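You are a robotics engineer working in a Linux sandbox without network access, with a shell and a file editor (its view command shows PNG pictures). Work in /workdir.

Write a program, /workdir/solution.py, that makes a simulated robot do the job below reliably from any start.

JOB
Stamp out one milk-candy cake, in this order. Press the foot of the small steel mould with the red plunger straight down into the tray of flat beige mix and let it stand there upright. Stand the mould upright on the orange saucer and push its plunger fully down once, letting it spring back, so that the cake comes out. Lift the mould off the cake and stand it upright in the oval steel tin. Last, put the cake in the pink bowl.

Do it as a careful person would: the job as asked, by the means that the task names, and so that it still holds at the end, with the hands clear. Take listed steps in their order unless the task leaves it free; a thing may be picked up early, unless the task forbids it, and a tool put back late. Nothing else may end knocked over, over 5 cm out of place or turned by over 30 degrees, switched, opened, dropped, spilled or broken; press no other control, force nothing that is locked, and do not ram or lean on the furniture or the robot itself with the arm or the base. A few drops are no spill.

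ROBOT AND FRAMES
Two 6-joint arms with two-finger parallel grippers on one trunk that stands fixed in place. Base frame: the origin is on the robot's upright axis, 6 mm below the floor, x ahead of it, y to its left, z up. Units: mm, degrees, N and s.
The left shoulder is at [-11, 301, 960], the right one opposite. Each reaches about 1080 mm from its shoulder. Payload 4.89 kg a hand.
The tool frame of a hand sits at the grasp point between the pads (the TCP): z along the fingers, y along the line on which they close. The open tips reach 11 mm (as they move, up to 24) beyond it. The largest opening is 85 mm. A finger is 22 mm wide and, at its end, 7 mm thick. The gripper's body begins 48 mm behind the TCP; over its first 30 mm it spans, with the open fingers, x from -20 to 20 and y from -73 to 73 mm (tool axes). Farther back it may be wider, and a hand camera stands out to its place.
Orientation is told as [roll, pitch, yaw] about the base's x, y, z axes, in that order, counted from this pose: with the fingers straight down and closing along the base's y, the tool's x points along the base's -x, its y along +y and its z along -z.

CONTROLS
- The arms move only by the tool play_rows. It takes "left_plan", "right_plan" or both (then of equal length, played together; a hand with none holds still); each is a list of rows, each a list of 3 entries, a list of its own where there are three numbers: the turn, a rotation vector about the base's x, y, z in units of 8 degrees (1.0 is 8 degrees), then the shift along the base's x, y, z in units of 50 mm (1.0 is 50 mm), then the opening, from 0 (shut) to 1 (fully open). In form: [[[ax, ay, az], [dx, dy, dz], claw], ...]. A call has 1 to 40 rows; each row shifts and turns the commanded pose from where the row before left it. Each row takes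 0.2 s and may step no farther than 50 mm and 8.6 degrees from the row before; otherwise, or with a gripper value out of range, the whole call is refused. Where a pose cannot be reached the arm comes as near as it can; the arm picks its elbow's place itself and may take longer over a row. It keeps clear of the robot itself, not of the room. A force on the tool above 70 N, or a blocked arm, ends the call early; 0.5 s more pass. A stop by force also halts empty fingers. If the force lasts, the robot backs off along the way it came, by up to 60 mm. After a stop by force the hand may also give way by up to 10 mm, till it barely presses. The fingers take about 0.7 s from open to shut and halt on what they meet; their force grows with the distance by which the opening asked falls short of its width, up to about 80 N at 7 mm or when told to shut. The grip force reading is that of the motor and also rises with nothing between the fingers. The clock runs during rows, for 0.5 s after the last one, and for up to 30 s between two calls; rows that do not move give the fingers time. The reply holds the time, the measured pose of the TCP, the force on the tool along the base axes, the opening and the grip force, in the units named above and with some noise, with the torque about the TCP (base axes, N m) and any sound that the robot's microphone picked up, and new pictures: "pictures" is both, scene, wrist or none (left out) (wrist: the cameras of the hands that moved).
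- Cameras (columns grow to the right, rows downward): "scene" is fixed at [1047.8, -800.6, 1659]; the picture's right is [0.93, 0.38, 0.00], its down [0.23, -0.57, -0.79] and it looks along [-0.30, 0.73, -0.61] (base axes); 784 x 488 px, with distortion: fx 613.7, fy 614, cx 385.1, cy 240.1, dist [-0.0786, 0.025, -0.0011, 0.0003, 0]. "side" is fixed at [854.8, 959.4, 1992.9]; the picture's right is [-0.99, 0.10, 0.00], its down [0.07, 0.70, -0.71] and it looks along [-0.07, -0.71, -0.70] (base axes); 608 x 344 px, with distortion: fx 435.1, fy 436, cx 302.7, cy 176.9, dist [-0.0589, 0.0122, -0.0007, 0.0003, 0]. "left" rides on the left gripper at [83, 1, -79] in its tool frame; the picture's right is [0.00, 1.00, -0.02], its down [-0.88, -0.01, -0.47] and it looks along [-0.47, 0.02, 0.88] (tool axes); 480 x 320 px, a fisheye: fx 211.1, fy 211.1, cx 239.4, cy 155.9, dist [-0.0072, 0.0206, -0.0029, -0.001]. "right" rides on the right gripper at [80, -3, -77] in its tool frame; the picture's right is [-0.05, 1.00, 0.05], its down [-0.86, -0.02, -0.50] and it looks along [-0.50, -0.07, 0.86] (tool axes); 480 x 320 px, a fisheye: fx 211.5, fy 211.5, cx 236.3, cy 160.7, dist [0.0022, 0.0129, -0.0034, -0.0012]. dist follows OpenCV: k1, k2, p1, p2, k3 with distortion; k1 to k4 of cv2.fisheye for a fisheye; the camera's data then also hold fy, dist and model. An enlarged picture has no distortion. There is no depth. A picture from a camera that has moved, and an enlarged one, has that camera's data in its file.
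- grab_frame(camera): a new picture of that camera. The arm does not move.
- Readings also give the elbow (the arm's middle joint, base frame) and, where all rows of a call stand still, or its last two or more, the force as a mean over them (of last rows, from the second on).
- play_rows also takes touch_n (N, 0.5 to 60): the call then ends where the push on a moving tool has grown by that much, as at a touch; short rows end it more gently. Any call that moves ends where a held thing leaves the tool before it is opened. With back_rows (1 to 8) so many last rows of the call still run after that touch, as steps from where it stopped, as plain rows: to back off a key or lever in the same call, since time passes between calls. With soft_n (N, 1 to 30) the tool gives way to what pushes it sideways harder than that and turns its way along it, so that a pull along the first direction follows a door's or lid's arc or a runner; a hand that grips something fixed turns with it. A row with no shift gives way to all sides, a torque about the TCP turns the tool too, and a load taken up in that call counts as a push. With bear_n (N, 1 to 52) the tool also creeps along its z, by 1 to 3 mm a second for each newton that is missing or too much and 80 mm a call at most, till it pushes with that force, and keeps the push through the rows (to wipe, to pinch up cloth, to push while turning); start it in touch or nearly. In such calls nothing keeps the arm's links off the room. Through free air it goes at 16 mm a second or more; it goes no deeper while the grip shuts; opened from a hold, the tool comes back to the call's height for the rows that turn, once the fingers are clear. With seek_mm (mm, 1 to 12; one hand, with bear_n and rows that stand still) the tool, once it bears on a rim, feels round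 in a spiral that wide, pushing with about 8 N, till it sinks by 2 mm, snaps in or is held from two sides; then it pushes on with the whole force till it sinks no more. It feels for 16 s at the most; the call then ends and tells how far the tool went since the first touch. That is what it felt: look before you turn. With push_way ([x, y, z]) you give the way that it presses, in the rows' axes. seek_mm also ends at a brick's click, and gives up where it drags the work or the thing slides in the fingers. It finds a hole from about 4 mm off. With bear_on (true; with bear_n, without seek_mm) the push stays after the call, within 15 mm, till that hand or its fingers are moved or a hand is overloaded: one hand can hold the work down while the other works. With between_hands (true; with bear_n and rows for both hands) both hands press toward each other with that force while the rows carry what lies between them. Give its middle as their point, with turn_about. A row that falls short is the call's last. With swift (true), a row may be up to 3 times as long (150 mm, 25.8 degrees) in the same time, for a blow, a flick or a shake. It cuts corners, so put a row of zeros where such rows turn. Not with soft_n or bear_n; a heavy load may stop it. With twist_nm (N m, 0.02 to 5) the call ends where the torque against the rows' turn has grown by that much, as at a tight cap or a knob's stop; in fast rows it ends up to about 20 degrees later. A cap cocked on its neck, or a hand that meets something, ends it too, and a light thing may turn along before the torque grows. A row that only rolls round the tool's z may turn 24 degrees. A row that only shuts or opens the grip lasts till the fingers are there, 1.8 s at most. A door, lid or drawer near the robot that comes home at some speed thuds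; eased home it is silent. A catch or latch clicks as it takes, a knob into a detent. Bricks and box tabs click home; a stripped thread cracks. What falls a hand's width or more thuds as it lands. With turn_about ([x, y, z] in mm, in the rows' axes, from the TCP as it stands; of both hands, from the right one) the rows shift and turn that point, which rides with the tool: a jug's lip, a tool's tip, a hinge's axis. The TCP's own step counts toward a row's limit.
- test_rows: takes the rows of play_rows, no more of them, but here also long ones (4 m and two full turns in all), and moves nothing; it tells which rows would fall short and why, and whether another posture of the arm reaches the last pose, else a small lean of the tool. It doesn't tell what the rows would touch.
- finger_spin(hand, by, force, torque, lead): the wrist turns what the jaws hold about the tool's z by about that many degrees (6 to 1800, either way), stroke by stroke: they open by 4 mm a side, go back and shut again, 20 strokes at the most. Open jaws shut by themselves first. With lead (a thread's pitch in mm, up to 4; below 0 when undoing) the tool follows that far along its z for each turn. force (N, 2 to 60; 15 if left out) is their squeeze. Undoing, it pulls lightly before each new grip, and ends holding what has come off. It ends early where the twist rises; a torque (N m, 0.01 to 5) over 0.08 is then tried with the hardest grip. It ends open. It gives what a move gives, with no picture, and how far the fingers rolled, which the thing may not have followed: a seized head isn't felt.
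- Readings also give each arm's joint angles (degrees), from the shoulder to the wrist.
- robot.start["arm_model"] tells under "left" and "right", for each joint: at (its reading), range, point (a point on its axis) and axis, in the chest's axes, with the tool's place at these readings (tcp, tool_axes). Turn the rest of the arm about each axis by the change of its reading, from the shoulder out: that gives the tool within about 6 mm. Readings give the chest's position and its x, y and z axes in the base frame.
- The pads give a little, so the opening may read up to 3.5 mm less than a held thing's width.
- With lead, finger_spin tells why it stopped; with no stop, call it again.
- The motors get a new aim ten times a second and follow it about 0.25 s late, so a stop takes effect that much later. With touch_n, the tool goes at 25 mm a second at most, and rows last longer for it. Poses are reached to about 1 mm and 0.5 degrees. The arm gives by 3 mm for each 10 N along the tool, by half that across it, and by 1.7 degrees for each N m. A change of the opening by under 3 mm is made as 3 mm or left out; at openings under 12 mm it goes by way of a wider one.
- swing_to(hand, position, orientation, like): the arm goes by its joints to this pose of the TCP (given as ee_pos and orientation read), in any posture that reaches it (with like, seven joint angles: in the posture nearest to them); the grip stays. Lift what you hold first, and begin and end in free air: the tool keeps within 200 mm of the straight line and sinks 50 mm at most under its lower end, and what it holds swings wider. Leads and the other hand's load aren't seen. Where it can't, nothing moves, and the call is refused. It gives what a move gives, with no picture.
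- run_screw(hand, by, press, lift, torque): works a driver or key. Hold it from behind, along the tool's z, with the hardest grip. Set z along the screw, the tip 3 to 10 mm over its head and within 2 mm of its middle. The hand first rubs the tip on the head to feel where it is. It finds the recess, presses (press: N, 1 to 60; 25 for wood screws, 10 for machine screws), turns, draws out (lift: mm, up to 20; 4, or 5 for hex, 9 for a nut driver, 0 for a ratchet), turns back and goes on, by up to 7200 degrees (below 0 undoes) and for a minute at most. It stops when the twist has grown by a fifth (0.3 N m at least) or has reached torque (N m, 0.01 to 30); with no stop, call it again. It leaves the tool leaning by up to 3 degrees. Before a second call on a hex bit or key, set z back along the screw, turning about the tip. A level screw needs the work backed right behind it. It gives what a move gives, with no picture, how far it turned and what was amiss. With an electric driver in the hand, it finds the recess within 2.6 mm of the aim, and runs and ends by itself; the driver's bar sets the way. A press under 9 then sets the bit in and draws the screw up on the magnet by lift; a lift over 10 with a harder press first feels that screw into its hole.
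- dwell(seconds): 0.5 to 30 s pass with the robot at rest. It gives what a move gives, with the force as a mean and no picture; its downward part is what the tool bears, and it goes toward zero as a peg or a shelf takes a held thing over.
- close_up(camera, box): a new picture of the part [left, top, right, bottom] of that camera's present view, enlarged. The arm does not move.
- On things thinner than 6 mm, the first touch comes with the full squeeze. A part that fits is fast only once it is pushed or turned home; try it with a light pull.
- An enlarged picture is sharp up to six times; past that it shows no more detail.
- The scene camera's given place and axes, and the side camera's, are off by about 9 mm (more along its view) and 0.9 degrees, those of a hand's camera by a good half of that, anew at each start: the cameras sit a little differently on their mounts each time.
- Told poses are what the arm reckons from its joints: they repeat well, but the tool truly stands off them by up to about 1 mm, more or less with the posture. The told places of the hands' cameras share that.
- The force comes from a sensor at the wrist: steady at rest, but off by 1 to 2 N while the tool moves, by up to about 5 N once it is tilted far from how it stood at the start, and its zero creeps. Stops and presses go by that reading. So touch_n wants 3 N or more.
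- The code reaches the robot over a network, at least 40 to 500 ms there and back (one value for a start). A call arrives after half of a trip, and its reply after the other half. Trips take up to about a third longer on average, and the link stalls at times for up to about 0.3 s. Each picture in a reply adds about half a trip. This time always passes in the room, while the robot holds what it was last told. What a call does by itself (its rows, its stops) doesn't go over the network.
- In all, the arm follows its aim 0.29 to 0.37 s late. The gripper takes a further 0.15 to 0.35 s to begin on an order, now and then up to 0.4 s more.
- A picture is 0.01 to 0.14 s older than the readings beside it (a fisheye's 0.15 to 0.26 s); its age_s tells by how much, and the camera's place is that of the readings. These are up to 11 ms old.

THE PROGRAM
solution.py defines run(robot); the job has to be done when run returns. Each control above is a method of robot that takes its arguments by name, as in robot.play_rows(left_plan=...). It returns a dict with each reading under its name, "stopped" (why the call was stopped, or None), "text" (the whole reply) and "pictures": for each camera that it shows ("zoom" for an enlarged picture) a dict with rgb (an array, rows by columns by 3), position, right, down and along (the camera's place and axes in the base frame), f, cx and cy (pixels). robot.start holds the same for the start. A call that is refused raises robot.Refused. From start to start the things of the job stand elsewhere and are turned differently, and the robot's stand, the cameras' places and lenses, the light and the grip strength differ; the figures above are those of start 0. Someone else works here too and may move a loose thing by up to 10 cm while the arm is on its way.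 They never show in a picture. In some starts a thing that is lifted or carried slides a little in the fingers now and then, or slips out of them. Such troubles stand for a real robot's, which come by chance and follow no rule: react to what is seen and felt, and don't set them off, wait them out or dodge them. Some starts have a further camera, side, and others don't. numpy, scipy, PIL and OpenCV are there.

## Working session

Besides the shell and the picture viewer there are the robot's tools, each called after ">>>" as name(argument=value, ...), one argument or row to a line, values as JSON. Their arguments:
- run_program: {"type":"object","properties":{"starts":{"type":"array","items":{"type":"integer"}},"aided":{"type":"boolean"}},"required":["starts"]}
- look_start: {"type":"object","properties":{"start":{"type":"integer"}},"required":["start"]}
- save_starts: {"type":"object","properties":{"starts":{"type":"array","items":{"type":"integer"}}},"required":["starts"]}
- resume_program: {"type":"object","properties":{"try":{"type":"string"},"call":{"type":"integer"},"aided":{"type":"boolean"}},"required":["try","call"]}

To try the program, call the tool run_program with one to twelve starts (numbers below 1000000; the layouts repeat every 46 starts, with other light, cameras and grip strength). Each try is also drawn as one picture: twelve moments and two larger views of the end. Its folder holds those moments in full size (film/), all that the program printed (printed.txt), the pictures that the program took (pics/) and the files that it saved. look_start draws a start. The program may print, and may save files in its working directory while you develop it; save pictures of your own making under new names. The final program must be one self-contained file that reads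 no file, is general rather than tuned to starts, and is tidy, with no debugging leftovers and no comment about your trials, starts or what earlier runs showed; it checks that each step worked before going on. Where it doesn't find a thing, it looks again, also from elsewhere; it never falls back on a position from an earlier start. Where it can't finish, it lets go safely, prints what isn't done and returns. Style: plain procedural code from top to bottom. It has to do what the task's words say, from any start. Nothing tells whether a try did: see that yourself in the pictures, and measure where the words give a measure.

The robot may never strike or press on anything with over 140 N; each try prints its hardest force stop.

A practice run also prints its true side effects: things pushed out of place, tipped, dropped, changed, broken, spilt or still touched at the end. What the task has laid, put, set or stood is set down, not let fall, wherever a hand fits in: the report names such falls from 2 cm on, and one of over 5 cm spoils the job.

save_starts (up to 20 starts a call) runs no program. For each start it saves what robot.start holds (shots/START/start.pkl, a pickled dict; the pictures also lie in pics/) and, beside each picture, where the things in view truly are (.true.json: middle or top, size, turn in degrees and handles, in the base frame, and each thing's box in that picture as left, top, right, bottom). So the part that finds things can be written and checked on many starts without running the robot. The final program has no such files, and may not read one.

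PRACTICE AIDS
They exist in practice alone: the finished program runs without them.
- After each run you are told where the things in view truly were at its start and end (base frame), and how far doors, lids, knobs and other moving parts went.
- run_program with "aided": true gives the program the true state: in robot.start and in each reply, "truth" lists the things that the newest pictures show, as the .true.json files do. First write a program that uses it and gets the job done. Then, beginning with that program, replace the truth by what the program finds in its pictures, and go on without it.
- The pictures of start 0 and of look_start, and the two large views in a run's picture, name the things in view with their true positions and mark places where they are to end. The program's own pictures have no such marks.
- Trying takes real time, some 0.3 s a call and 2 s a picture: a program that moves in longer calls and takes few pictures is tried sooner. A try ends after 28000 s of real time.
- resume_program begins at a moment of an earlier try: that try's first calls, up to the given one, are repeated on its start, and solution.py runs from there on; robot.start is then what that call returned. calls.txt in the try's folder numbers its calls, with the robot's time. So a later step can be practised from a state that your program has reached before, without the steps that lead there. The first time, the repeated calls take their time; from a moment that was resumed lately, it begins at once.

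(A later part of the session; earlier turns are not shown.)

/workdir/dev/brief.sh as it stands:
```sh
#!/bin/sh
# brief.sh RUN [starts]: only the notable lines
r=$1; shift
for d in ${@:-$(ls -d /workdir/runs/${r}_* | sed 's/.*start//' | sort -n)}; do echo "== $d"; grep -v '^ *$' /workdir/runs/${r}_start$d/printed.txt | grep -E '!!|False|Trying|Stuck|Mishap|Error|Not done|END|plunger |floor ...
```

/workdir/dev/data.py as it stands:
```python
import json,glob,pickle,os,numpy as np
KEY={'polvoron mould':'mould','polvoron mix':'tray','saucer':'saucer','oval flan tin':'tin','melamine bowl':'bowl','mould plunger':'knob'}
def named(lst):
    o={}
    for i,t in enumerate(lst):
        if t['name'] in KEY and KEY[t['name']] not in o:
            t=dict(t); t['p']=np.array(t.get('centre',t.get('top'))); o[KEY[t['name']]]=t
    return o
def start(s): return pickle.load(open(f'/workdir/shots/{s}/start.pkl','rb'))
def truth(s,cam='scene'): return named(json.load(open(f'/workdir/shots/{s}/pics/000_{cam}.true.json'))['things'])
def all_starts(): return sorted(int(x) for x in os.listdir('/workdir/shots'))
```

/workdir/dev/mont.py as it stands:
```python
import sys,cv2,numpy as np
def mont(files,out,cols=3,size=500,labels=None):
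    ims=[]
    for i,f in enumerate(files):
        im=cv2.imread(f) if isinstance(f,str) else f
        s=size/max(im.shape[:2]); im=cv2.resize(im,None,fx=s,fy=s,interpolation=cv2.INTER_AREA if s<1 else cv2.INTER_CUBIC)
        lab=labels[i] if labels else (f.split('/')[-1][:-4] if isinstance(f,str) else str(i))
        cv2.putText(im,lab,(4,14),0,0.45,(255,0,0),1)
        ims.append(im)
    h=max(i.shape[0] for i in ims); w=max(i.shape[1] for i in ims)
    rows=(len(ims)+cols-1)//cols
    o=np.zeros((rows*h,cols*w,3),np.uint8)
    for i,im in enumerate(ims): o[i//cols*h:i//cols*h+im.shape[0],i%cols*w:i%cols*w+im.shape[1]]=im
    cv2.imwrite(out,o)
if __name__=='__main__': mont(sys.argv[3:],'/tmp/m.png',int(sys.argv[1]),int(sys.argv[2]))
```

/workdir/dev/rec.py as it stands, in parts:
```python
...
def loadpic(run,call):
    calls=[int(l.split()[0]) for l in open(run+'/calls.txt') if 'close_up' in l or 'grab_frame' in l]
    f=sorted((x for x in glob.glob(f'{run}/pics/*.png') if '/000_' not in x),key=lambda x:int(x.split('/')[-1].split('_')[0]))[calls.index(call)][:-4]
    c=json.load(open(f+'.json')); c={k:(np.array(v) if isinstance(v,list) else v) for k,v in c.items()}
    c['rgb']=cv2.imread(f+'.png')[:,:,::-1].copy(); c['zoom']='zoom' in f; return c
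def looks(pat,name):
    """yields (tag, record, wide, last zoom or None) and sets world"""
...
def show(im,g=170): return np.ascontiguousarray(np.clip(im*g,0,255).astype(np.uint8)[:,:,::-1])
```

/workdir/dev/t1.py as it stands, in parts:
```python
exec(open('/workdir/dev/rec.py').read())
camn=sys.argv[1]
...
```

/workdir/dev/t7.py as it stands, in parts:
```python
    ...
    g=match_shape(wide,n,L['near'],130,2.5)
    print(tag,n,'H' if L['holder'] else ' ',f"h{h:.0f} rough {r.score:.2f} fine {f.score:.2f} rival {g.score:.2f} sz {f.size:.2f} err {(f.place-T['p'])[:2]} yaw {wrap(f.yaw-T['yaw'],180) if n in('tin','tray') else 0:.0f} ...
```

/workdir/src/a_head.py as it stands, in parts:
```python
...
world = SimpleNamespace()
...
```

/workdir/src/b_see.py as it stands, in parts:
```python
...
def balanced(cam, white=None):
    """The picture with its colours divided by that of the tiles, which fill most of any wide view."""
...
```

>>> run_program(
  starts=[1,3,4,5,6,7,25,54,101,148],
  aided=true,
)

```text
start 1: the program ran to its end; ended at 273 s after 156 calls; force stops 0; side effects: none; picture: runs/013_start1/film.png
truly, at the start (base frame, mm): polvoron mould middle [604.0, -120.0, 859.0], turned 163.0 degrees; polvoron mix top [754.0, 121.0, 835.0], turned 174.0 degrees; saucer middle [781.0, 411.0, 827.0], turned -95.0 degrees; mould plunger middle [604.0, -120.0, 915.0], slid to -0.0 (shut 0.0, open 11.0); oval flan tin middle [675.0, -376.0, 836.0], turned -149.0 degrees; melamine bowl middle [899.0, 70.0, 845.0], turned -168.0 degrees; garlic clove middle [827.0, -272.0, 825.0], turned -34.0 degrees
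truly, at the end (base frame, mm): polvoron mould middle [674.0, -375.0, 862.0], turned 149.0 degrees; polvoron mix top [754.0, 121.0, 835.0], turned 174.0 degrees; saucer middle [781.0, 411.0, 827.0], turned -95.0 degrees; mould plunger middle [674.0, -375.0, 919.0], slid to -0.0 (shut 0.0, open 11.0); oval flan tin middle [675.0, -376.0, 836.0], turned -149.0 degrees; melamine bowl middle [899.0, 70.0, 845.0], turned -168.0 degrees
truly, parts that move: mould plunger slides from 0 (shut) to 11 (open) mm: -0 at the start, -0 to 11.1 on the way, -0 at the end; bowl cabinet right drawer slides from 0 (shut) to 304 (open) mm: 0 at the start, 0 to 0 on the way, 0 at the end; bowl cabinet left drawer slides from 0 (shut) to 304 (open) mm: 0 at the start, 0 to 0 on the way, 0 at the end; ice crusher lid turns from 0 (shut) to 110 (open) degrees: -0 at the start, -0 to -0 on the way, -0 at the end; ice crusher crank turns from 0 (shut) to 360 (open) degrees: 0 at the start, 0 to 0 on the way, 0 at the end; baking cabinet right drawer slides from 0 (shut) to 304 (open) mm: 0 at the start, 0 to 0 on the way, 0 at the end; sealer time dial turns from 0 (shut) to 240 (open) degrees: 0 at the start, 0 to 0 on the way, 0 at the end; baking cabinet left drawer slides from 0 (shut) to 304 (open) mm: 29.4 at the start, 29.4 to 29.4 on the way, 29.4 at the end

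start 3: the program ran to its end; ended at 286 s after 155 calls; force stops 0; side effects: none; picture: runs/013_start3/film.png
truly, at the start (base frame, mm): polvoron mould middle [761.0, -18.0, 973.0], turned -8.0 degrees; polvoron mix top [749.0, 203.0, 946.0], turned 173.0 degrees; saucer middle [862.0, 568.0, 937.0], turned 128.0 degrees; mould plunger middle [761.0, -18.0, 1037.0], slid to -0.0 (shut 0.0, open 13.0); oval flan tin middle [735.0, -233.0, 947.0], turned -10.0 degrees; melamine bowl middle [911.0, 146.0, 958.0], turned 171.0 degrees
truly, at the end (base frame, mm): polvoron mould middle [735.0, -233.0, 977.0], turned -14.0 degrees; polvoron mix top [749.0, 203.0, 946.0], turned 173.0 degrees; saucer middle [862.0, 568.0, 937.0], turned 128.0 degrees; mould plunger middle [735.0, -233.0, 1041.0], slid to -0.0 (shut 0.0, open 13.0); oval flan tin middle [735.0, -233.0, 947.0], turned -10.0 degrees; melamine bowl middle [971.0, 127.0, 958.0], turned 168.0 degrees
truly, parts that move: mould plunger slides from 0 (shut) to 13 (open) mm: -0 at the start, -0 to 12.6 on the way, -0 at the end; bowl cabinet left drawer slides from 0 (shut) to 344 (open) mm: 0 at the start, 0 to 0 on the way, 0 at the end; bowl cabinet right drawer slides from 0 (shut) to 344 (open) mm: 0 at the start, 0 to 0 on the way, 0 at the end; baking cabinet right drawer slides from 0 (shut) to 344 (open) mm: 0 at the start, 0 to 0 on the way, 0 at the end; sealer time dial turns from 0 (shut) to 240 (open) degrees: 0 at the start, 0 to 0 on the way, 0 at the end; baking cabinet left drawer slides from 0 (shut) to 344 (open) mm: 59.9 at the start, 59.9 to 59.9 on the way, 59.9 at the end; ice crusher crank turns from 0 (shut) to 360 (open) degrees: 0 at the start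, 0 to 0 on the way, 0 at the end

start 4: the program ran to its end; ended at 409 s after 181 calls; force stops 0; side effects: none; picture: runs/013_start4/film.png
truly, at the start (base frame, mm): polvoron mould middle [809.0, -47.0, 962.0], turned -118.0 degrees; polvoron mix top [746.0, 145.0, 936.0], turned 172.0 degrees; saucer middle [675.0, 444.0, 927.0], turned 153.0 degrees; mould plunger middle [809.0, -47.0, 1027.0], slid to -0.0 (shut 0.0, open 13.0); oval flan tin middle [810.0, -359.0, 936.0], turned 119.0 degrees; melamine bowl middle [915.0, 138.0, 947.0], turned -174.0 degrees; tray of polvoron mix middle [746.0, 145.0, 933.0], turned 172.0 degrees
truly, at the end (base frame, mm): polvoron mould middle [810.0, -358.0, 967.0], turned -94.0 degrees; polvoron mix top [746.0, 145.0, 936.0], turned 172.0 degrees; saucer middle [674.0, 444.0, 927.0], turned 153.0 degrees; mould plunger middle [810.0, -358.0, 1031.0], slid to -0.0 (shut 0.0, open 13.0); oval flan tin middle [810.0, -359.0, 936.0], turned 119.0 degrees; melamine bowl middle [915.0, 138.0, 947.0], turned -174.0 degrees
truly, parts that move: mould plunger slides from 0 (shut) to 13 (open) mm: -0 at the start, -0 to 12.7 on the way, -0 at the end; bowl cabinet left drawer slides from 0 (shut) to 346 (open) mm: 0 at the start, 0 to 0 on the way, 0 at the end; bowl cabinet right drawer slides from 0 (shut) to 346 (open) mm: 0 at the start, 0 to 0 on the way, 0 at the end; baking cabinet right drawer slides from 0 (shut) to 346 (open) mm: 0 at the start, 0 to 0 on the way, 0 at the end; baking cabinet left drawer slides from 0 (shut) to 346 (open) mm: 27.9 at the start, 27.9 to 27.9 on the way, 27.9 at the end; sealer time dial turns from 0 (shut) to 240 (open) degrees: 0 at the start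, 0 to 0 on the way, 0 at the end; ice crusher lid turns from 0 (shut) to 110 (open) degrees: -0 at the start, -0 to -0 on the way, -0 at the end; ice crusher crank turns from 0 (shut) to 360 (open) degrees: 0 at the start, 0 to 0 on the way, 0 at the end

start 5: the program ran to its end; ended at 255 s after 148 calls; force stops 0; side effects: none; picture: runs/013_start5/film.png
truly, at the start (base frame, mm): polvoron mould middle [943.0, 20.0, 963.0], turned 26.0 degrees; polvoron mix top [631.0, 333.0, 937.0], turned -125.0 degrees; saucer middle [493.0, 492.0, 928.0], turned -124.0 degrees; mould plunger middle [943.0, 20.0, 1028.0], slid to -0.0 (shut 0.0, open 13.0); oval flan tin middle [1000.0, 142.0, 937.0], turned 111.0 degrees; melamine bowl middle [949.0, 530.0, 948.0], turned 15.0 degrees; tray of polvoron mix middle [631.0, 333.0, 934.0], turned -125.0 degrees; saucer middle [677.0, 541.0, 928.0], turned -140.0 degrees
truly, at the end (base frame, mm): polvoron mould middle [1001.0, 145.0, 967.0], turned 14.0 degrees; polvoron mix top [631.0, 333.0, 937.0], turned -125.0 degrees; saucer middle [493.0, 491.0, 928.0], turned -124.0 degrees; mould plunger middle [1001.0, 145.0, 1032.0], slid to -0.0 (shut 0.0, open 13.0); oval flan tin middle [999.0, 142.0, 937.0], turned 111.0 degrees; melamine bowl middle [949.0, 530.0, 948.0], turned 15.0 degrees
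truly, parts that move: mould plunger slides from 0 (shut) to 13 (open) mm: -0 at the start, -0 to 12.7 on the way, -0 at the end; bowl cabinet right drawer slides from 0 (shut) to 346 (open) mm: 56.1 at the start, 56.1 to 56.1 on the way, 56.1 at the end; ice crusher lid turns from 0 (shut) to 110 (open) degrees: -0 at the start, -0 to -0 on the way, -0 at the end; bowl cabinet left drawer slides from 0 (shut) to 346 (open) mm: 0 at the start, 0 to 0 on the way, 0 at the end; baking cabinet right drawer slides from 0 (shut) to 346 (open) mm: 29.9 at the start, 29.9 to 29.9 on the way, 29.9 at the end; ice crusher crank turns from 0 (shut) to 360 (open) degrees: 0 at the start, 0 to 0 on the way, 0 at the end

start 6: the program ran to its end; ended at 309 s after 159 calls; force stops 0; side effects: none; picture: runs/013_start6/film.png
truly, at the start (base frame, mm): polvoron mould middle [929.0, -421.0, 966.0], turned -43.0 degrees; polvoron mix top [775.0, -100.0, 939.0], turned -162.0 degrees; saucer middle [831.0, 276.0, 931.0], turned -161.0 degrees; mould plunger middle [929.0, -421.0, 1030.0], slid to -0.0 (shut 0.0, open 13.0); oval flan tin middle [767.0, -397.0, 940.0], turned -120.0 degrees; melamine bowl middle [1017.0, -138.0, 950.0], turned -99.0 degrees
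truly, at the end (base frame, mm): polvoron mould middle [767.0, -396.0, 970.0], turned -36.0 degrees; polvoron mix top [775.0, -100.0, 939.0], turned -162.0 degrees; saucer middle [831.0, 276.0, 931.0], turned -161.0 degrees; mould plunger middle [767.0, -396.0, 1034.0], slid to -0.0 (shut 0.0, open 13.0); oval flan tin middle [767.0, -397.0, 940.0], turned -120.0 degrees; melamine bowl middle [1069.0, -204.0, 950.0], turned -103.0 degrees
truly, parts that move: mould plunger slides from 0 (shut) to 13 (open) mm: -0 at the start, -0 to 12.6 on the way, -0 at the end; ice crusher crank turns from 0 (shut) to 360 (open) degrees: 0 at the start, 0 to 0 on the way, 0 at the end; bowl cabinet right drawer slides from 0 (shut) to 344 (open) mm: 0 at the start, 0 to 0 on the way, 0 at the end; ice crusher lid turns from 0 (shut) to 110 (open) degrees: -0 at the start, -0 to -0 on the way, -0 at the end; bowl cabinet left drawer slides from 0 (shut) to 344 (open) mm: 32 at the start, 32 to 32 on the way, 32 at the end; baking cabinet right drawer slides from 0 (shut) to 344 (open) mm: 0 at the start, 0 to 0 on the way, 0 at the end; sealer time dial turns from 0 (shut) to 240 (open) degrees: 0 at the start, 0 to 0 on the way, 0 at the end; baking cabinet left drawer slides from 0 (shut) to 344 (open) mm: 0 at the start, 0 to 0 on the way, 0 at the end

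start 7: the program ran to its end; ended at 291 s after 167 calls; force stops 0; side effects: none; picture: runs/013_start7/film.png
truly, at the start (base frame, mm): polvoron mould middle [637.0, -203.0, 883.0], turned 171.0 degrees; polvoron mix top [691.0, 119.0, 859.0], turned -169.0 degrees; saucer middle [648.0, 269.0, 850.0], turned -73.0 degrees; mould plunger middle [637.0, -203.0, 942.0], slid to -0.0 (shut 0.0, open 12.0); oval flan tin middle [732.0, -327.0, 859.0], turned 68.0 degrees; melamine bowl middle [927.0, 81.0, 869.0], turned -13.0 degrees; tray of polvoron mix middle [691.0, 119.0, 856.0], turned -169.0 degrees; saucer middle [834.0, 248.0, 850.0], turned -180.0 degrees
truly, at the end (base frame, mm): polvoron mould middle [733.0, -327.0, 887.0], turned 152.0 degrees; polvoron mix top [691.0, 119.0, 859.0], turned -169.0 degrees; saucer middle [648.0, 269.0, 850.0], turned -73.0 degrees; mould plunger middle [733.0, -327.0, 946.0], slid to -0.0 (shut 0.0, open 12.0); oval flan tin middle [732.0, -327.0, 859.0], turned 68.0 degrees; melamine bowl middle [845.0, 95.0, 869.0], turned 7.0 degrees
truly, parts that move: mould plunger slides from 0 (shut) to 12 (open) mm: -0 at the start, -0 to 11.6 on the way, -0 at the end; bowl cabinet right drawer slides from 0 (shut) to 316 (open) mm: 0 at the start, 0 to 0 on the way, 0 at the end; ice crusher lid turns from 0 (shut) to 110 (open) degrees: -0 at the start, -0 to -0 on the way, -0 at the end; bowl cabinet left drawer slides from 0 (shut) to 316 (open) mm: 0 at the start, 0 to 0 on the way, 0 at the end; baking cabinet right drawer slides from 0 (shut) to 316 (open) mm: 0 at the start, 0 to 0 on the way, 0 at the end; ice crusher crank turns from 0 (shut) to 360 (open) degrees: 0 at the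 start, 0 to 0 on the way, 0 at the end

start 25: the program ran to its end; ended at 346 s after 163 calls; force stops 0; side effects: none; picture: runs/013_start25/film.png
truly, at the start (base frame, mm): polvoron mould middle [838.0, -165.0, 973.0], turned -149.0 degrees; polvoron mix top [851.0, 26.0, 946.0], turned 163.0 degrees; saucer middle [822.0, 385.0, 937.0], turned 78.0 degrees; mould plunger middle [838.0, -165.0, 1037.0], slid to -0.0 (shut 0.0, open 13.0); oval flan tin middle [792.0, -358.0, 947.0], turned 79.0 degrees; melamine bowl middle [1012.0, -25.0, 957.0], turned 166.0 degrees
truly, at the end (base frame, mm): polvoron mould middle [793.0, -357.0, 977.0], turned -50.0 degrees; polvoron mix top [851.0, 26.0, 946.0], turned 163.0 degrees; saucer middle [821.0, 385.0, 937.0], turned 78.0 degrees; mould plunger middle [793.0, -357.0, 1042.0], slid to -0.0 (shut 0.0, open 13.0); oval flan tin middle [792.0, -358.0, 947.0], turned 79.0 degrees; melamine bowl middle [1078.0, -95.0, 957.0], turned 162.0 degrees
truly, parts that move: mould plunger slides from 0 (shut) to 13 (open) mm: -0 at the start, -0 to 12.7 on the way, -0 at the end; bowl cabinet left drawer slides from 0 (shut) to 347 (open) mm: 0 at the start, 0 to 0 on the way, 0 at the end; bowl cabinet right drawer slides from 0 (shut) to 347 (open) mm: 0 at the start, 0 to 0 on the way, 0 at the end; ice crusher lid turns from 0 (shut) to 110 (open) degrees: -0 at the start, -0 to -0 on the way, -0 at the end; ice crusher crank turns from 0 (shut) to 360 (open) degrees: 0 at the start, 0 to 0 on the way, 0 at the end; baking cabinet right drawer slides from 0 (shut) to 347 (open) mm: 33.5 at the start, 33.5 to 33.5 on the way, 33.5 at the end; sealer time dial turns from 0 (shut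) to 240 (open) degrees: 0 at the start, 0 to 0 on the way, 0 at the end; baking cabinet left drawer slides from 0 (shut) to 347 (open) mm: 0 at the start, 0 to 0 on the way, 0 at the end

start 54: the program ran to its end; ended at 283 s after 156 calls; force stops 0; side effects: none; picture: runs/013_start54/film.png
truly, at the start (base frame, mm): polvoron mould middle [386.0, -984.0, 975.0], turned 171.0 degrees; polvoron mix top [606.0, -664.0, 949.0], turned 123.0 degrees; saucer middle [742.0, -279.0, 940.0], turned 38.0 degrees; mould plunger middle [386.0, -984.0, 1040.0], slid to -0.0 (shut 0.0, open 13.0); oval flan tin middle [318.0, -864.0, 949.0], turned -33.0 degrees; melamine bowl middle [730.0, -827.0, 960.0], turned 23.0 degrees
truly, at the end (base frame, mm): polvoron mould middle [313.0, -865.0, 980.0], turned 140.0 degrees; polvoron mix top [606.0, -664.0, 949.0], turned 123.0 degrees; saucer middle [742.0, -279.0, 940.0], turned 38.0 degrees; mould plunger middle [313.0, -865.0, 1044.0], slid to -0.0 (shut 0.0, open 13.0); oval flan tin middle [318.0, -864.0, 949.0], turned -33.0 degrees; melamine bowl middle [730.0, -827.0, 960.0], turned 23.0 degrees; tray of polvoron mix middle [606.0, -664.0, 946.0], turned 123.0 degrees
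truly, parts that move: mould plunger slides from 0 (shut) to 13 (open) mm: -0 at the start, -0 to 12.7 on the way, -0 at the end; ice crusher lid turns from 0 (shut) to 110 (open) degrees: -0 at the start, -0 to -0 on the way, -0 at the end; ice crusher crank turns from 0 (shut) to 360 (open) degrees: 0 at the start, 0 to 0 on the way, 0 at the end; bowl cabinet left drawer slides from 0 (shut) to 346 (open) mm: 0 at the start, 0 to 0 on the way, 0 at the end; baking cabinet right drawer slides from 0 (shut) to 346 (open) mm: 0 at the start, 0 to 0 on the way, 0 at the end; sealer time dial turns from 0 (shut) to 240 (open) degrees: 0 at the start, 0 to 0 on the way, 0 at the end; baking cabinet left drawer slides from 0 (shut) to 346 (open) mm: 67.5 at the start, 67.5 to 67.5 on the way, 67.5 at the end; bowl cabinet right drawer slides from 0 (shut) to 346 (open) mm: 0 at the start, 0 to 0 on the way, 0 at the end

start 101: the program ran to its end; ended at 306 s after 175 calls; force stops 0; side effects: none; picture: runs/013_start101/film.png
truly, at the start (base frame, mm): polvoron mould middle [868.0, -70.0, 844.0], turned -174.0 degrees; polvoron mix top [700.0, 201.0, 821.0], turned -170.0 degrees; saucer middle [615.0, 363.0, 813.0], turned -2.0 degrees; mould plunger middle [868.0, -70.0, 901.0], slid to -0.0 (shut 0.0, open 11.0); oval flan tin middle [781.0, -291.0, 821.0], turned -121.0 degrees; melamine bowl middle [925.0, 200.0, 831.0], turned -111.0 degrees; tray of polvoron mix middle [700.0, 201.0, 819.0], turned -170.0 degrees; saucer middle [839.0, 335.0, 813.0], turned -174.0 degrees
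truly, at the end (base frame, mm): polvoron mould middle [783.0, -287.0, 848.0], turned 155.0 degrees; polvoron mix top [700.0, 201.0, 821.0], turned -170.0 degrees; saucer middle [615.0, 363.0, 813.0], turned -2.0 degrees; mould plunger middle [783.0, -287.0, 905.0], slid to -0.0 (shut 0.0, open 11.0); oval flan tin middle [781.0, -291.0, 821.0], turned -121.0 degrees; melamine bowl middle [925.0, 200.0, 831.0], turned -111.0 degrees
truly, parts that move: mould plunger slides from 0 (shut) to 11 (open) mm: -0 at the start, -0 to 11.1 on the way, -0 at the end; ice crusher crank turns from 0 (shut) to 360 (open) degrees: 0 at the start, 0 to 0 on the way, 0 at the end; bowl cabinet left drawer slides from 0 (shut) to 304 (open) mm: 0 at the start, 0 to 0 on the way, 0 at the end; ice crusher lid turns from 0 (shut) to 110 (open) degrees: -0 at the start, -0 to -0 on the way, -0 at the end; baking cabinet right drawer slides from 0 (shut) to 304 (open) mm: 0 at the start, 0 to 0 on the way, 0 at the end; bowl cabinet right drawer slides from 0 (shut) to 304 (open) mm: 46 at the start, 46 to 46 on the way, 46 at the end

start 148: the program ran to its end; ended at 266 s after 154 calls; force stops 0; side effects: none; picture: runs/013_start148/film.png
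truly, at the start (base frame, mm): polvoron mould middle [780.0, -80.0, 967.0], turned -126.0 degrees; polvoron mix top [789.0, 44.0, 941.0], turned 176.0 degrees; saucer middle [733.0, 242.0, 932.0], turned 66.0 degrees; mould plunger middle [780.0, -80.0, 1031.0], slid to -0.0 (shut 0.0, open 13.0); oval flan tin middle [736.0, -297.0, 941.0], turned 22.0 degrees; melamine bowl middle [1000.0, 10.0, 952.0], turned -156.0 degrees
truly, at the end (base frame, mm): polvoron mould middle [735.0, -302.0, 971.0], turned -107.0 degrees; polvoron mix top [789.0, 44.0, 941.0], turned 176.0 degrees; saucer middle [733.0, 242.0, 932.0], turned 66.0 degrees; mould plunger middle [735.0, -302.0, 1035.0], slid to -0.0 (shut 0.0, open 13.0); oval flan tin middle [736.0, -298.0, 941.0], turned 22.0 degrees; melamine bowl middle [1000.0, 10.0, 952.0], turned -156.0 degrees
truly, parts that move: mould plunger slides from 0 (shut) to 13 (open) mm: -0 at the start, -0 to 12.6 on the way, -0 at the end; bowl cabinet left drawer slides from 0 (shut) to 343 (open) mm: 0 at the start, 0 to 0 on the way, 0 at the end; bowl cabinet right drawer slides from 0 (shut) to 343 (open) mm: 53.2 at the start, 53.2 to 53.2 on the way, 53.2 at the end; ice crusher lid turns from 0 (shut) to 110 (open) degrees: -0 at the start, -0 to -0 on the way, -0 at the end; baking cabinet right drawer slides from 0 (shut) to 343 (open) mm: 0 at the start, 0 to 0 on the way, 0 at the end; ice crusher crank turns from 0 (shut) to 360 (open) degrees: 0 at the start, 0 to 0 on the way, 0 at the end
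```

```bash
cd /workdir; sh dev/brief.sh 013
```

```text
== 1
plunger False [ 5.5  7.1  8.6 10.7 10.9 11. ] 11.1 [-0.6, 0.9, 13.3]
Trying again, because the left hand fell 17 mm short
floor True [ 0.2  0.2 -2. ] [0.8, 0.4, 1.4]
release left 25.0 22.5 [4.  0.3 2.2]
END calls 156 pics 61 t 273.3 scale 0.877 counter 819.7 {'right': array([ 1.3,  2.5, -3.3]), 'left': array([-6.7, -4. ,  1.3])} cpu 16
== 3
plunger False [ 8.7 10.2 12.  13.5 13.6 13.7] 12.7 [-0.5, 1.5, 12.8]
floor True [ 0.3 -0.1 -2.3] [-0.9, 0.2, 1.9]
release left 25.0 25.0 [4.  0.6 1.5]
  !! bowl moved [911. 146. 958.] -> [971. 127. 958.] tilt 0 calls 146..152
END calls 155 pics 62 t 285.5 scale 1.001 counter 928.1 {'right': array([-3.1, -0.7, -1.6]), 'left': array([-5. , -2.2, -4.9])} cpu 16
== 4
plunger False [ 6.5  7.9  9.5 11.5 12.5 12.9 12.9] 12.8 [1.2, 1.3, 18.7]
floor True [-0.5  0.2 -1.2] [0.8, 0.4, -0.7]
release left 25.0 25.0 [ 3.7 -1.5  1.6]
END calls 181 pics 61 t 408.4 scale 1.011 counter 915.7 {'left': array([-2.7,  5.7, -2.7]), 'right': array([4.4, 6.7, 4.5])} cpu 18
== 5
plunger False [ 9.9 11.9 13.5 14.3 14.4 14.6] 12.8 [-4.5, 1.6, 18.1]
floor True [ 0.1  0.4 -3.1] [-1.9, -0.3, 1.4]
release left 25.0 25.0 [3.5 1.9 1.8]
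END calls 148 pics 59 t 254.9 scale 1.008 counter 919.2 {'left': array([ 0.6, -1.5, -4.9])} cpu 14
== 6
plunger False [9.2 9.4 9.5] 12.7 [-0.7, -0.8, 8.4]
floor True [-0.1 -0.   0.4] [-0.1, 3.2, 0.6]
release right 42.5 35.0 [12.  -0.6  4.7]
  !! bowl moved [1017. -138.  950.] -> [1069. -204.  950.] tilt 0 calls 149..155
END calls 159 pics 62 t 308.9 scale 1.002 counter 917.9 {'right': array([2.5, 3.7, 3.6]), 'left': array([ 7.1,  0.2, -9.2])} cpu 17
== 7
Trying again, because the right hand fell 18 mm short
plunger False [ 7.5  9.5 11.4 12.  12.1 12.3] 11.7 [-0.5, -1.4, 8.7]
floor True [-0.3  0.1 -2. ] [-0.4, 0.2, 1.1]
release left 25.0 22.5 [4.  0.4 2.3]
Trying again, because stopped in row 20 (left hand): the force on the tool changed by as much as was asked; the commanded pose now lies on the row's line, as far along as
  !! bowl moved [927.  81. 869.] -> [839.  95. 869.] tilt 0 calls 149..154
release left 25.0 22.5 [4.  0.3 2.3]
  !! bowl moved [839.  95. 869.] -> [845.  95. 869.] tilt 0 calls 157..164
END calls 167 pics 65 t 291.0 scale 0.918 counter 841.9 {'right': array([-3.6, -0.8, -0.9]), 'left': array([ 2.8, -0.7, -2.3])} cpu 27
== 25
plunger False [ 9.3 11.  12.  12.3 12.4] 12.8 [1.6, -2.2, 11.5]
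floor True [-0.3  0.7 -1.5] [1.0, -2.3, 1.1]
release left 25.0 42.5 [ 7.  -3.9 17.6]
  !! bowl moved [1012.  -25.  957.] -> [1078.  -95.  957.] tilt 0 calls 154..160
END calls 163 pics 61 t 345.9 scale 1.010 counter 926.5 {'right': array([-6.7,  2.3, 10.2]), 'left': array([-6.4,  0.8,  3.5])} cpu 14
== 54
plunger False [ 7.5  8.7 10.3 11.7 13.5 13.9 14. ] 12.8 [-2.6, -0.3, 14.7]
floor True [ 0.2 -0.2 -3. ] [1.5, -0.6, -0.3]
release right 25.0 25.0 [ 2.4 -3.2  1.7]
END calls 156 pics 61 t 283.2 scale 1.005 counter 930.9 {'right': array([ 0.4, -3.6, -2.3])} cpu 16
== 101
plunger False [ 5.3  7.   8.1  9.8 11.  11.1 11.3] 11.2 [-2.7, 0.2, 22.2]
floor True [ 0.7 -0.3 -1. ] [-0.7, -0.1, 1.6]
release left 25.0 22.5 [3.9 0.9 2.2]
Trying again, because stopped in row 21 (left hand): the force on the tool changed by as much as was asked; the commanded pose now lies on the row's line, as far along as
release left 25.0 22.5 [3.9 0.9 2.2]
Trying again, because stopped in row 20 (left hand): the force on the tool changed by as much as was asked; the commanded pose now lies on the row's line, as far along as
release left 25.0 22.5 [3.9 0.9 2.2]
Trying again, because stopped in row 22 (left hand): the force on the tool changed by as much as was asked; the commanded pose now lies on the row's line, as far along as
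release left 25.0 22.5 [3.9 0.9 2.2]
Trying again, because stopped in row 21 (left hand): the force on the tool changed by as much as was asked; the commanded pose now lies on the row's line, as far along as
release left 25.0 22.5 [3.9 0.9 2.2]
END calls 175 pics 65 t 305.5 scale 0.885 counter 803.9 {'left': array([10.1,  0.8, -8.9])} cpu 20
== 148
plunger False [ 5.1  6.7  8.   9.6 10.6 11.7 12.1 12.2] 12.7 [-2.1, 1.0, 16.9]
floor True [ 0.2 -0.5 -2.2] [-0.3, -0.5, 0.5]
release left 25.0 35.0 [10.6 -5.7  8.1]
END calls 154 pics 60 t 266.0 scale 1.001 counter 920.6 {'right': array([ 0.4, -1.5, -1.8]), 'left': array([ 3.6,  6.4, -7.5])} cpu 16
```

View /workdir/runs/013_start7/film.png

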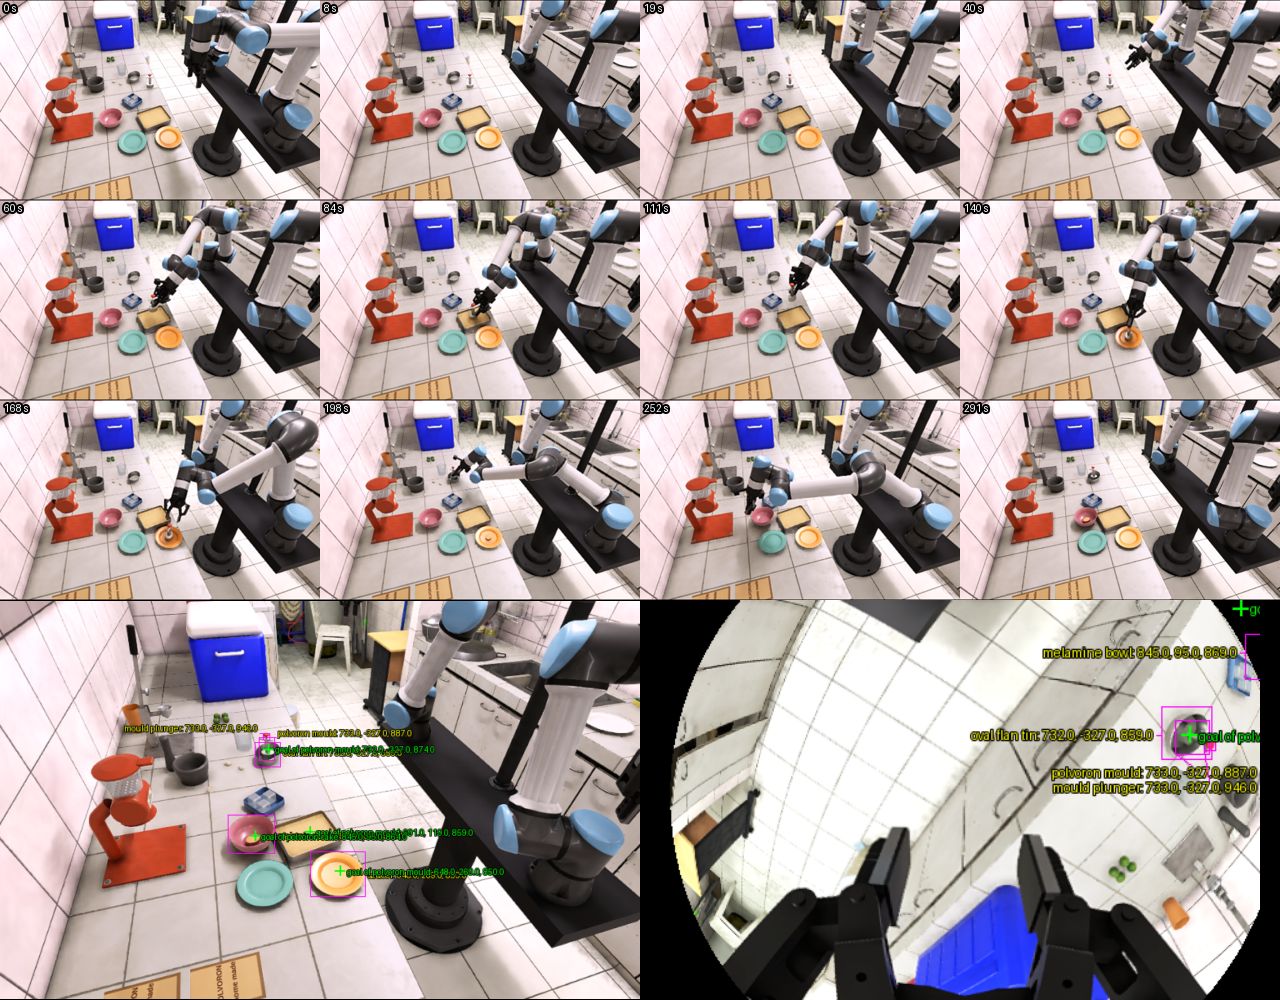

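```bash
cd /workdir && for s in 3 6 7 25; do echo "== $s"; grep -v '^ *$' runs/013_start$s/printed.txt | sed -n '/set_cake/,$p' | cut -c1-170; tail -n 12 runs/013_start$s/moves.txt | sed 's/ q\[[^]]*\]//' | cut -c1-200; done
```

```text
== 3
[142 t253] set_cake
   144 look l bowl True sw21 t25 h169 [910.6 147.8 934.1] yaw 0 sc 0.55 sz 0.980 d 2.5 | err [-0.4  1.8] 6.1 yaw 9 tilt 0
   146 look l bowl True sw22 t25 h171 [909.4 147.8 934.1] yaw 0 sc 0.54 sz 0.980 d 1.2 | err [-1.6  1.8] 6.1 yaw 9 tilt 0
release left 25.0 25.0 [4.  0.6 1.5]
  !! bowl moved [911. 146. 958.] -> [971. 127. 958.] tilt 0 calls 146..152
   153 look l cake True sw22 t25 h171 [955.  132.8 934.1] yaw 44 sc 0.88 sz 0.970 d 46.9
END calls 155 pics 62 t 285.5 scale 1.001 counter 928.1 {'right': array([-3.1, -0.7, -1.6]), 'left': array([-5. , -2.2, -4.9])} cpu 16
140 t247.9 left n4 [852.9, 561.7, 960.6] [0.2, 25.1, -137.3] F[-0.5, 0.3, 0.3] w33.5 gf3.3 None []
141 t250.3 left n7 [853.8, 562.0, 985.0] [0.2, 25.1, -137.3] F[-0.7, 0.3, -0.1] w33.5 gf2.8 None []
142 t253.2 left n10 [854.0, 561.9, 1097.7] [-0.2, 24.8, -137.0] F[-0.2, 0.5, -0.1] w33.5 gf3.1 None []
143 t258.0 left n17 [855.5, 141.8, 1097.1] [-0.4, 25.0, -171.5] F[-1.2, -0.8, 0.8] w33.5 gf2.9 None []
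145 t260.3 left n3 [856.0, 139.5, 1098.7] [0.2, 25.4, -171.2] F[-1.7, -0.7, 0.6] w33.5 gf2.7 None []
147 t262.7 left n6 [907.2, 147.9, 1037.7] [0.1, 24.8, -171.7] F[-2.1, -1.2, 1.0] w33.5 gf3.2 None []
148 t267.8 left n21 [907.0, 147.4, 963.1] [0.1, 25.0, -171.2] F[-1.8, -1.3, 4.5] w33.5 gf2.9 None []
149 t269.9 left n4 [907.2, 147.3, 962.4] [0.2, 25.0, -171.1] F[-0.9, -1.3, 2.3] w41.8 gf0.0 None []
150 t272.8 left n10 [906.8, 147.6, 1037.6] [0.1, 25.0, -171.2] F[-1.1, -1.2, 0.6] w41.8 gf0.1 None []
151 t274.4 left n4 [855.9, 139.9, 1098.7] [-0.4, 25.1, -171.4] F[-1.3, -1.0, 1.0] w70.6 gf0.1 None []
154 t284.1 left n39 [331.0, 598.4, 1279.8] [0.2, -0.2, 57.6] F[0.1, -0.6, 0.2] w70.6 gf0.1 None []
155 t285.5 left n3 [329.9, 600.2, 1279.6] [0.2, -0.1, 58.1] F[0.0, -0.9, -0.1] w70.6 gf0.0 None []
== 6
[147 t276] set_cake
   149 look r bowl True sw345 t35 h169 [1017.1 -134.5  923.9] yaw 0 sc 0.68 sz 0.980 d 1.3 | err [0.1 3.5] 2.9 yaw -81 tilt 0
release right 42.5 35.0 [12.  -0.6  4.7]
  !! bowl moved [1017. -138.  950.] -> [1069. -204.  950.] tilt 0 calls 149..155
   156 look r cake True sw344 t35 h171 [1018.3 -123.6  923.9] yaw 172 sc 0.88 sz 0.970 d 9.7
END calls 159 pics 62 t 308.9 scale 1.002 counter 917.9 {'right': array([2.5, 3.7, 3.6]), 'left': array([ 7.1,  0.2, -9.2])} cpu 17
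145 t271.4 right n4 [818.7, 278.2, 951.8] [0.4, 42.2, -156.7] F[-0.6, 2.4, -0.3] w34.4 gf2.2 None []
146 t273.6 right n7 [819.0, 278.1, 973.2] [-0.2, 42.4, -157.1] F[-0.8, 2.7, -1.1] w34.4 gf1.9 None []
147 t276.5 right n10 [805.0, 267.6, 1087.3] [0.0, 42.8, -156.6] F[-0.3, 2.8, -0.7] w34.4 gf1.9 None []
148 t281.2 right n16 [931.5, -128.9, 1087.4] [-0.2, 34.9, 176.8] F[0.7, 2.3, -0.5] w34.4 gf1.7 None []
150 t284.1 right n8 [1022.9, -134.3, 1028.1] [0.4, 34.9, 177.1] F[0.1, 1.8, -0.6] w34.4 gf2.4 None []
151 t289.1 right n21 [1023.0, -134.3, 954.6] [-0.2, 35.4, 176.8] F[0.6, 1.8, 0.2] w33.9 gf1.5 None []
152 t291.2 right n4 [1022.9, -134.4, 953.7] [-0.2, 35.4, 176.8] F[0.5, 1.9, 0.2] w42.8 gf0.4 None []
153 t294.1 right n10 [1023.2, -135.4, 1027.9] [-0.2, 34.9, 176.8] F[0.3, 1.5, -1.1] w42.8 gf0.0 None []
154 t296.1 right n5 [931.1, -128.1, 1088.5] [0.3, 34.9, 177.1] F[0.2, 1.8, 0.0] w70.0 gf0.0 None []
157 t305.9 right n40 [342.8, -588.5, 1276.6] [0.1, 0.9, -50.4] F[0.2, 0.2, -0.1] w70.0 gf0.1 None []
158 t307.4 right n3 [328.7, -599.3, 1280.8] [-0.2, 0.0, -58.2] F[0.1, 0.2, -0.1] w70.0 gf0.0 None []
159 t308.9 right n3 [329.8, -600.5, 1281.0] [-0.2, 0.0, -58.1] F[0.1, 0.9, -0.4] w70.0 gf0.0 None []
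== 7
[145 t244] set_cake
   147 look l bowl True sw21 t23 h170 [929.1  81.9 847.4] yaw 0 sc 0.59 sz 0.980 d 2.5 | err [2.1 0.9] 5.4 yaw 13 tilt 0
   149 look l bowl True sw21 t23 h170 [929.1  81.9 847.4] yaw 0 sc 0.59 sz 0.980 d 0.0 | err [2.1 0.9] 5.4 yaw 13 tilt 0
release left 25.0 22.5 [4.  0.4 2.3]
Trying again, because stopped in row 20 (left hand): the force on the tool changed by as much as was asked; the commanded pose now lies on the row's line, as far along as
[152 t260] set_cake
  !! bowl moved [927.  81. 869.] -> [839.  95. 869.] tilt 0 calls 149..154
   154 look l bowl True sw21 t23 h170 [840.4  96.9 847.4] yaw 0 sc 0.61 sz 0.980 d 90.0 | err [1.4 1.9] 5.4 yaw -7 tilt 0
   157 look l bowl True sw21 t22 h171 [841.7  95.6 847.4] yaw 0 sc 0.66 sz 0.980 d 1.8 | err [2.7 0.6] 5.4 yaw -7 tilt 0
release left 25.0 22.5 [4.  0.3 2.3]
  !! bowl moved [839.  95. 869.] -> [845.  95. 869.] tilt 0 calls 157..164
   165 look l cake True sw21 t23 h170 [845.8  95.1 847.4] yaw 16 sc 0.89 sz 0.940 d 5.7
END calls 167 pics 65 t 291.0 scale 0.918 counter 841.9 {'right': array([-3.6, -0.8, -0.9]), 'left': array([ 2.8, -0.7, -2.3])} cpu 27
152 t260.0 left n11 [927.3, 81.5, 1012.3] [0.2, 22.4, -174.5] F[-0.5, 0.3, -0.3] w31.6 gf2.7 None []
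153 t262.1 left n4 [881.2, 78.2, 1012.1] [-0.1, 22.7, -175.0] F[-0.1, 0.4, -0.3] w31.6 gf2.7 None []
155 t264.7 left n6 [792.6, 92.1, 1011.1] [-0.2, 22.4, -175.6] F[0.0, 0.2, 0.1] w31.6 gf3.0 None []
156 t266.1 left n3 [792.8, 93.4, 1012.4] [-0.2, 22.3, -175.6] F[0.0, 0.2, -0.1] w31.6 gf2.6 None []
158 t268.2 left n6 [839.4, 95.7, 951.4] [0.5, 22.6, -175.3] F[-0.6, 0.0, 0.1] w31.6 gf2.3 None []
159 t273.1 left n21 [839.5, 95.5, 877.8] [-0.1, 22.8, -175.5] F[-0.3, 0.4, 0.7] w31.2 gf2.1 None []
160 t274.4 left n3 [840.4, 95.2, 877.0] [-0.3, 22.4, -175.6] F[-0.5, 0.2, 1.4] w31.2 gf2.5 None []
161 t276.4 left n4 [840.3, 95.2, 876.8] [0.0, 22.2, -175.8] F[-0.4, 0.0, 0.2] w40.0 gf0.0 None []
162 t279.1 left n10 [840.2, 95.4, 951.6] [0.1, 22.3, -175.3] F[-0.2, 0.0, -0.4] w40.0 gf0.1 None []
163 t280.7 left n4 [792.3, 92.8, 1011.7] [0.2, 22.7, -175.7] F[-0.4, 0.0, 0.0] w70.0 gf0.1 None []
166 t289.7 left n39 [329.9, 600.6, 1282.2] [-0.3, -0.1, 58.0] F[0.3, -0.2, 0.3] w70.0 gf0.2 None []
167 t291.0 left n3 [329.9, 599.3, 1280.0] [-0.2, -0.1, 57.9] F[-0.1, -0.1, 0.2] w70.0 gf0.1 None []
== 25
[149 t314] set_cake
   152 look l bowl True sw344 t42 h170 [1013.1  -25.7  932.5] yaw 0 sc 0.67 sz 1.000 d 4.5 | err [ 1.1 -0.7] 4.5 yaw 14 tilt 0
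   154 look l bowl True sw344 t43 h170 [1013.1  -25.7  932.5] yaw 0 sc 0.65 sz 1.000 d 0.0 | err [ 1.1 -0.7] 4.5 yaw 14 tilt 0
release left 25.0 42.5 [ 7.  -3.9 17.6]
  !! bowl moved [1012.  -25.  957.] -> [1078.  -95.  957.] tilt 0 calls 154..160
   161 look l cake True sw344 t43 h170 [1023.9  -34.7  932.5] yaw 132 sc 0.80 sz 1.030 d 14.1
END calls 163 pics 61 t 345.9 scale 1.010 counter 926.5 {'right': array([-6.7,  2.3, 10.2]), 'left': array([-6.4,  0.8,  3.5])} cpu 14
148 t311.2 left n7 [818.8, 390.4, 983.3] [0.3, 24.7, 132.8] F[1.2, -2.2, -0.8] w35.1 gf3.3 None []
149 t314.1 left n10 [818.4, 390.5, 1096.0] [-0.1, 25.0, 132.7] F[1.4, -1.8, -1.3] w35.1 gf3.9 None []
150 t318.4 left n15 [913.4, 33.5, 1095.6] [0.3, 42.6, 150.6] F[2.1, -3.1, -1.0] w35.1 gf4.4 None []
151 t319.9 left n3 [913.4, 32.3, 1096.6] [-0.3, 42.3, 150.2] F[1.4, -2.9, -0.5] w35.1 gf3.5 None []
153 t322.2 left n3 [916.5, 29.6, 1096.7] [0.3, 42.5, 151.1] F[1.4, -2.8, -0.9] w35.1 gf3.8 None []
155 t325.3 left n8 [1000.6, -21.4, 1036.6] [-0.3, 42.3, 150.2] F[1.2, -2.9, -0.7] w35.1 gf3.8 None []
156 t329.8 left n18 [1009.8, -24.5, 974.2] [0.3, 42.6, 150.6] F[1.3, -3.6, -0.3] w35.1 gf4.1 None []
157 t332.0 left n4 [1009.8, -24.5, 974.2] [0.3, 42.6, 150.6] F[1.2, -3.1, 0.0] w42.8 gf0.1 None []
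158 t334.7 left n9 [1001.2, -21.4, 1036.7] [0.3, 42.6, 150.6] F[1.3, -3.4, -0.6] w42.8 gf0.0 None []
159 t336.7 left n5 [915.8, 29.4, 1096.3] [-0.6, 42.7, 149.9] F[2.2, -3.2, -0.6] w70.0 gf0.1 None []
162 t344.4 left n27 [331.6, 598.5, 1278.7] [0.1, -0.1, 58.1] F[0.9, -1.2, -0.5] w70.0 gf0.0 None []
163 t345.9 left n3 [329.5, 600.7, 1280.5] [0.1, -0.1, 58.2] F[0.8, -0.6, -0.7] w70.0 gf0.1 None []
```

```bash
cd /workdir && python3 dev/mont.py 4 330 $(for s in 3 6 25 7; do ls runs/013_start$s/pics/*.png | tail -n 4; done)
```

```text
(no output)
```

View /tmp/m.png

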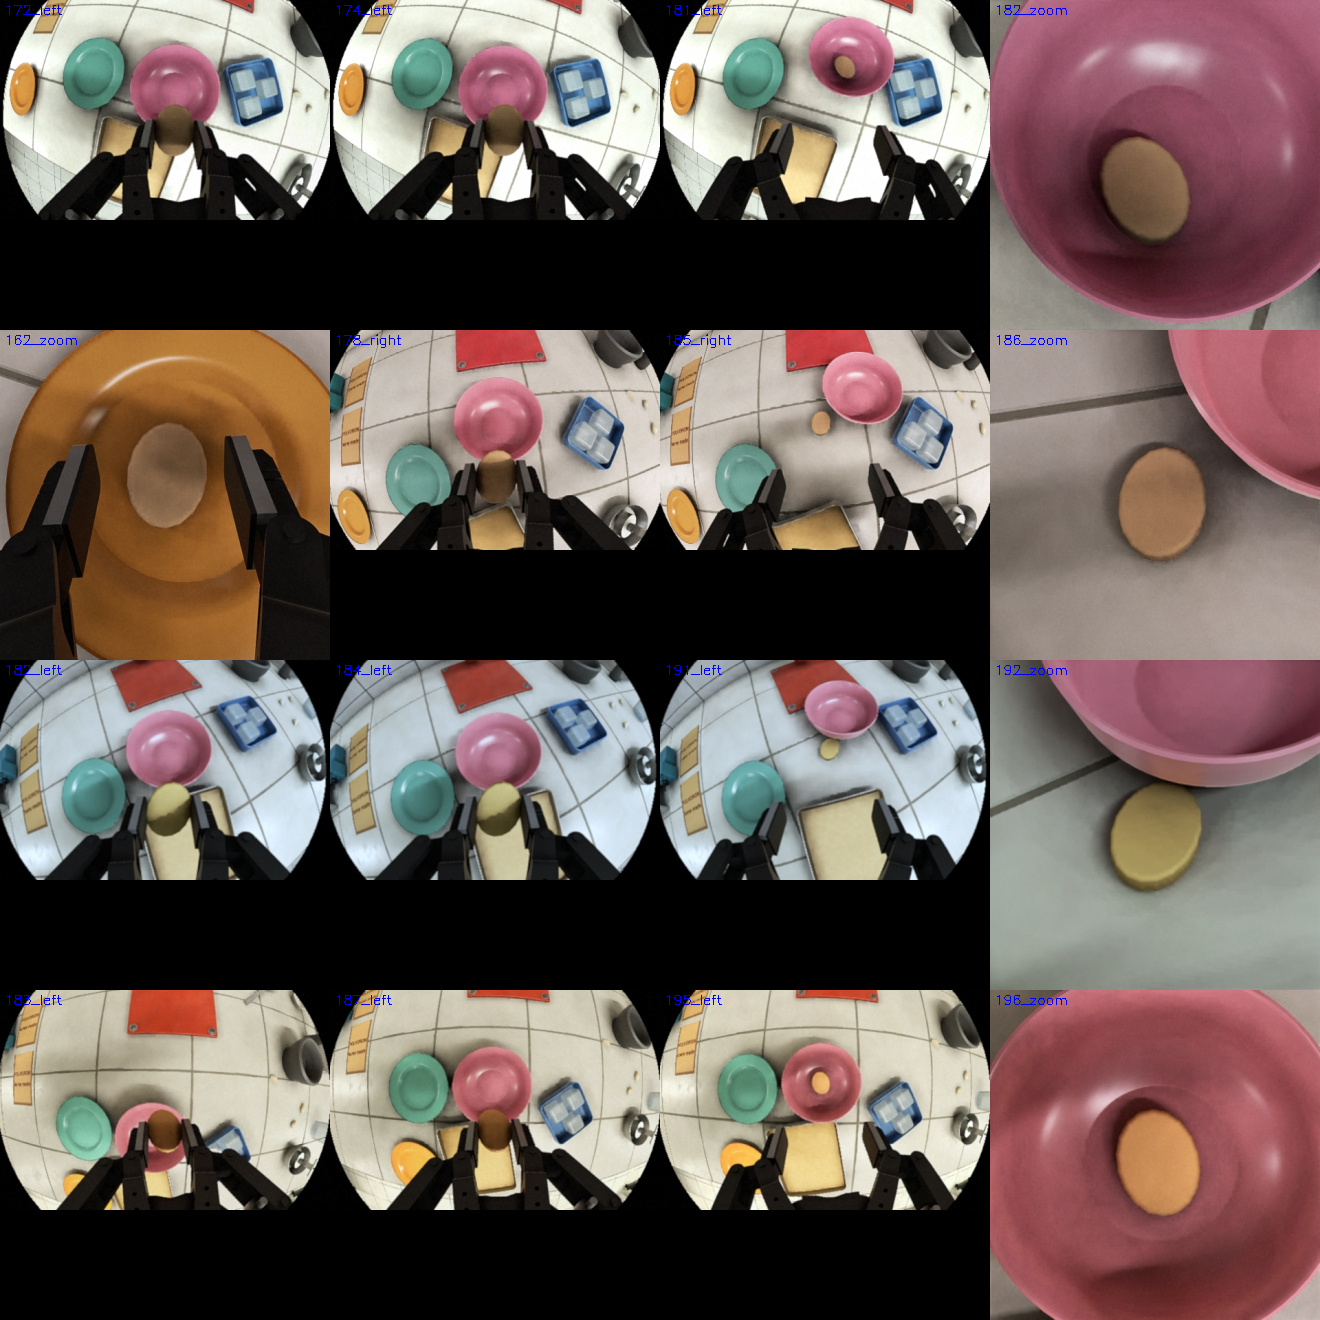

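```bash
cd /workdir; cat > /tmp/t.py <<'EOF'
exec(open('/workdir/dev/rec.py').read())
ims=[];lab=[]
for names in ('bowl','tin','saucer','tray'):
  n=0
  for tag,L,wide,zoom in looks('011_start2,011_start17,009_start24,011_start23',names):
    h=L['pose'].tcp[2]-world.counter
    if not L['holder'] or h>160: continue
    ims.append(show(wide['rgb'])); lab.append(tag+L['name']+f' h{h:.0f}'); n+=1
    if names=='bowl':
        run='/workdir/runs/'+tag.split(':')[0].replace('_','_start')
        for c in (2,3):
            try: ims.append(show(balanced(loadpic(run,L['pics'][0]+c))['rgb'])); lab.append('release'); break
            except ValueError: pass
mont(ims,'/tmp/m.png',4,330,lab)
EOF
python3 /tmp/t.py
```

```text
(no output)
```

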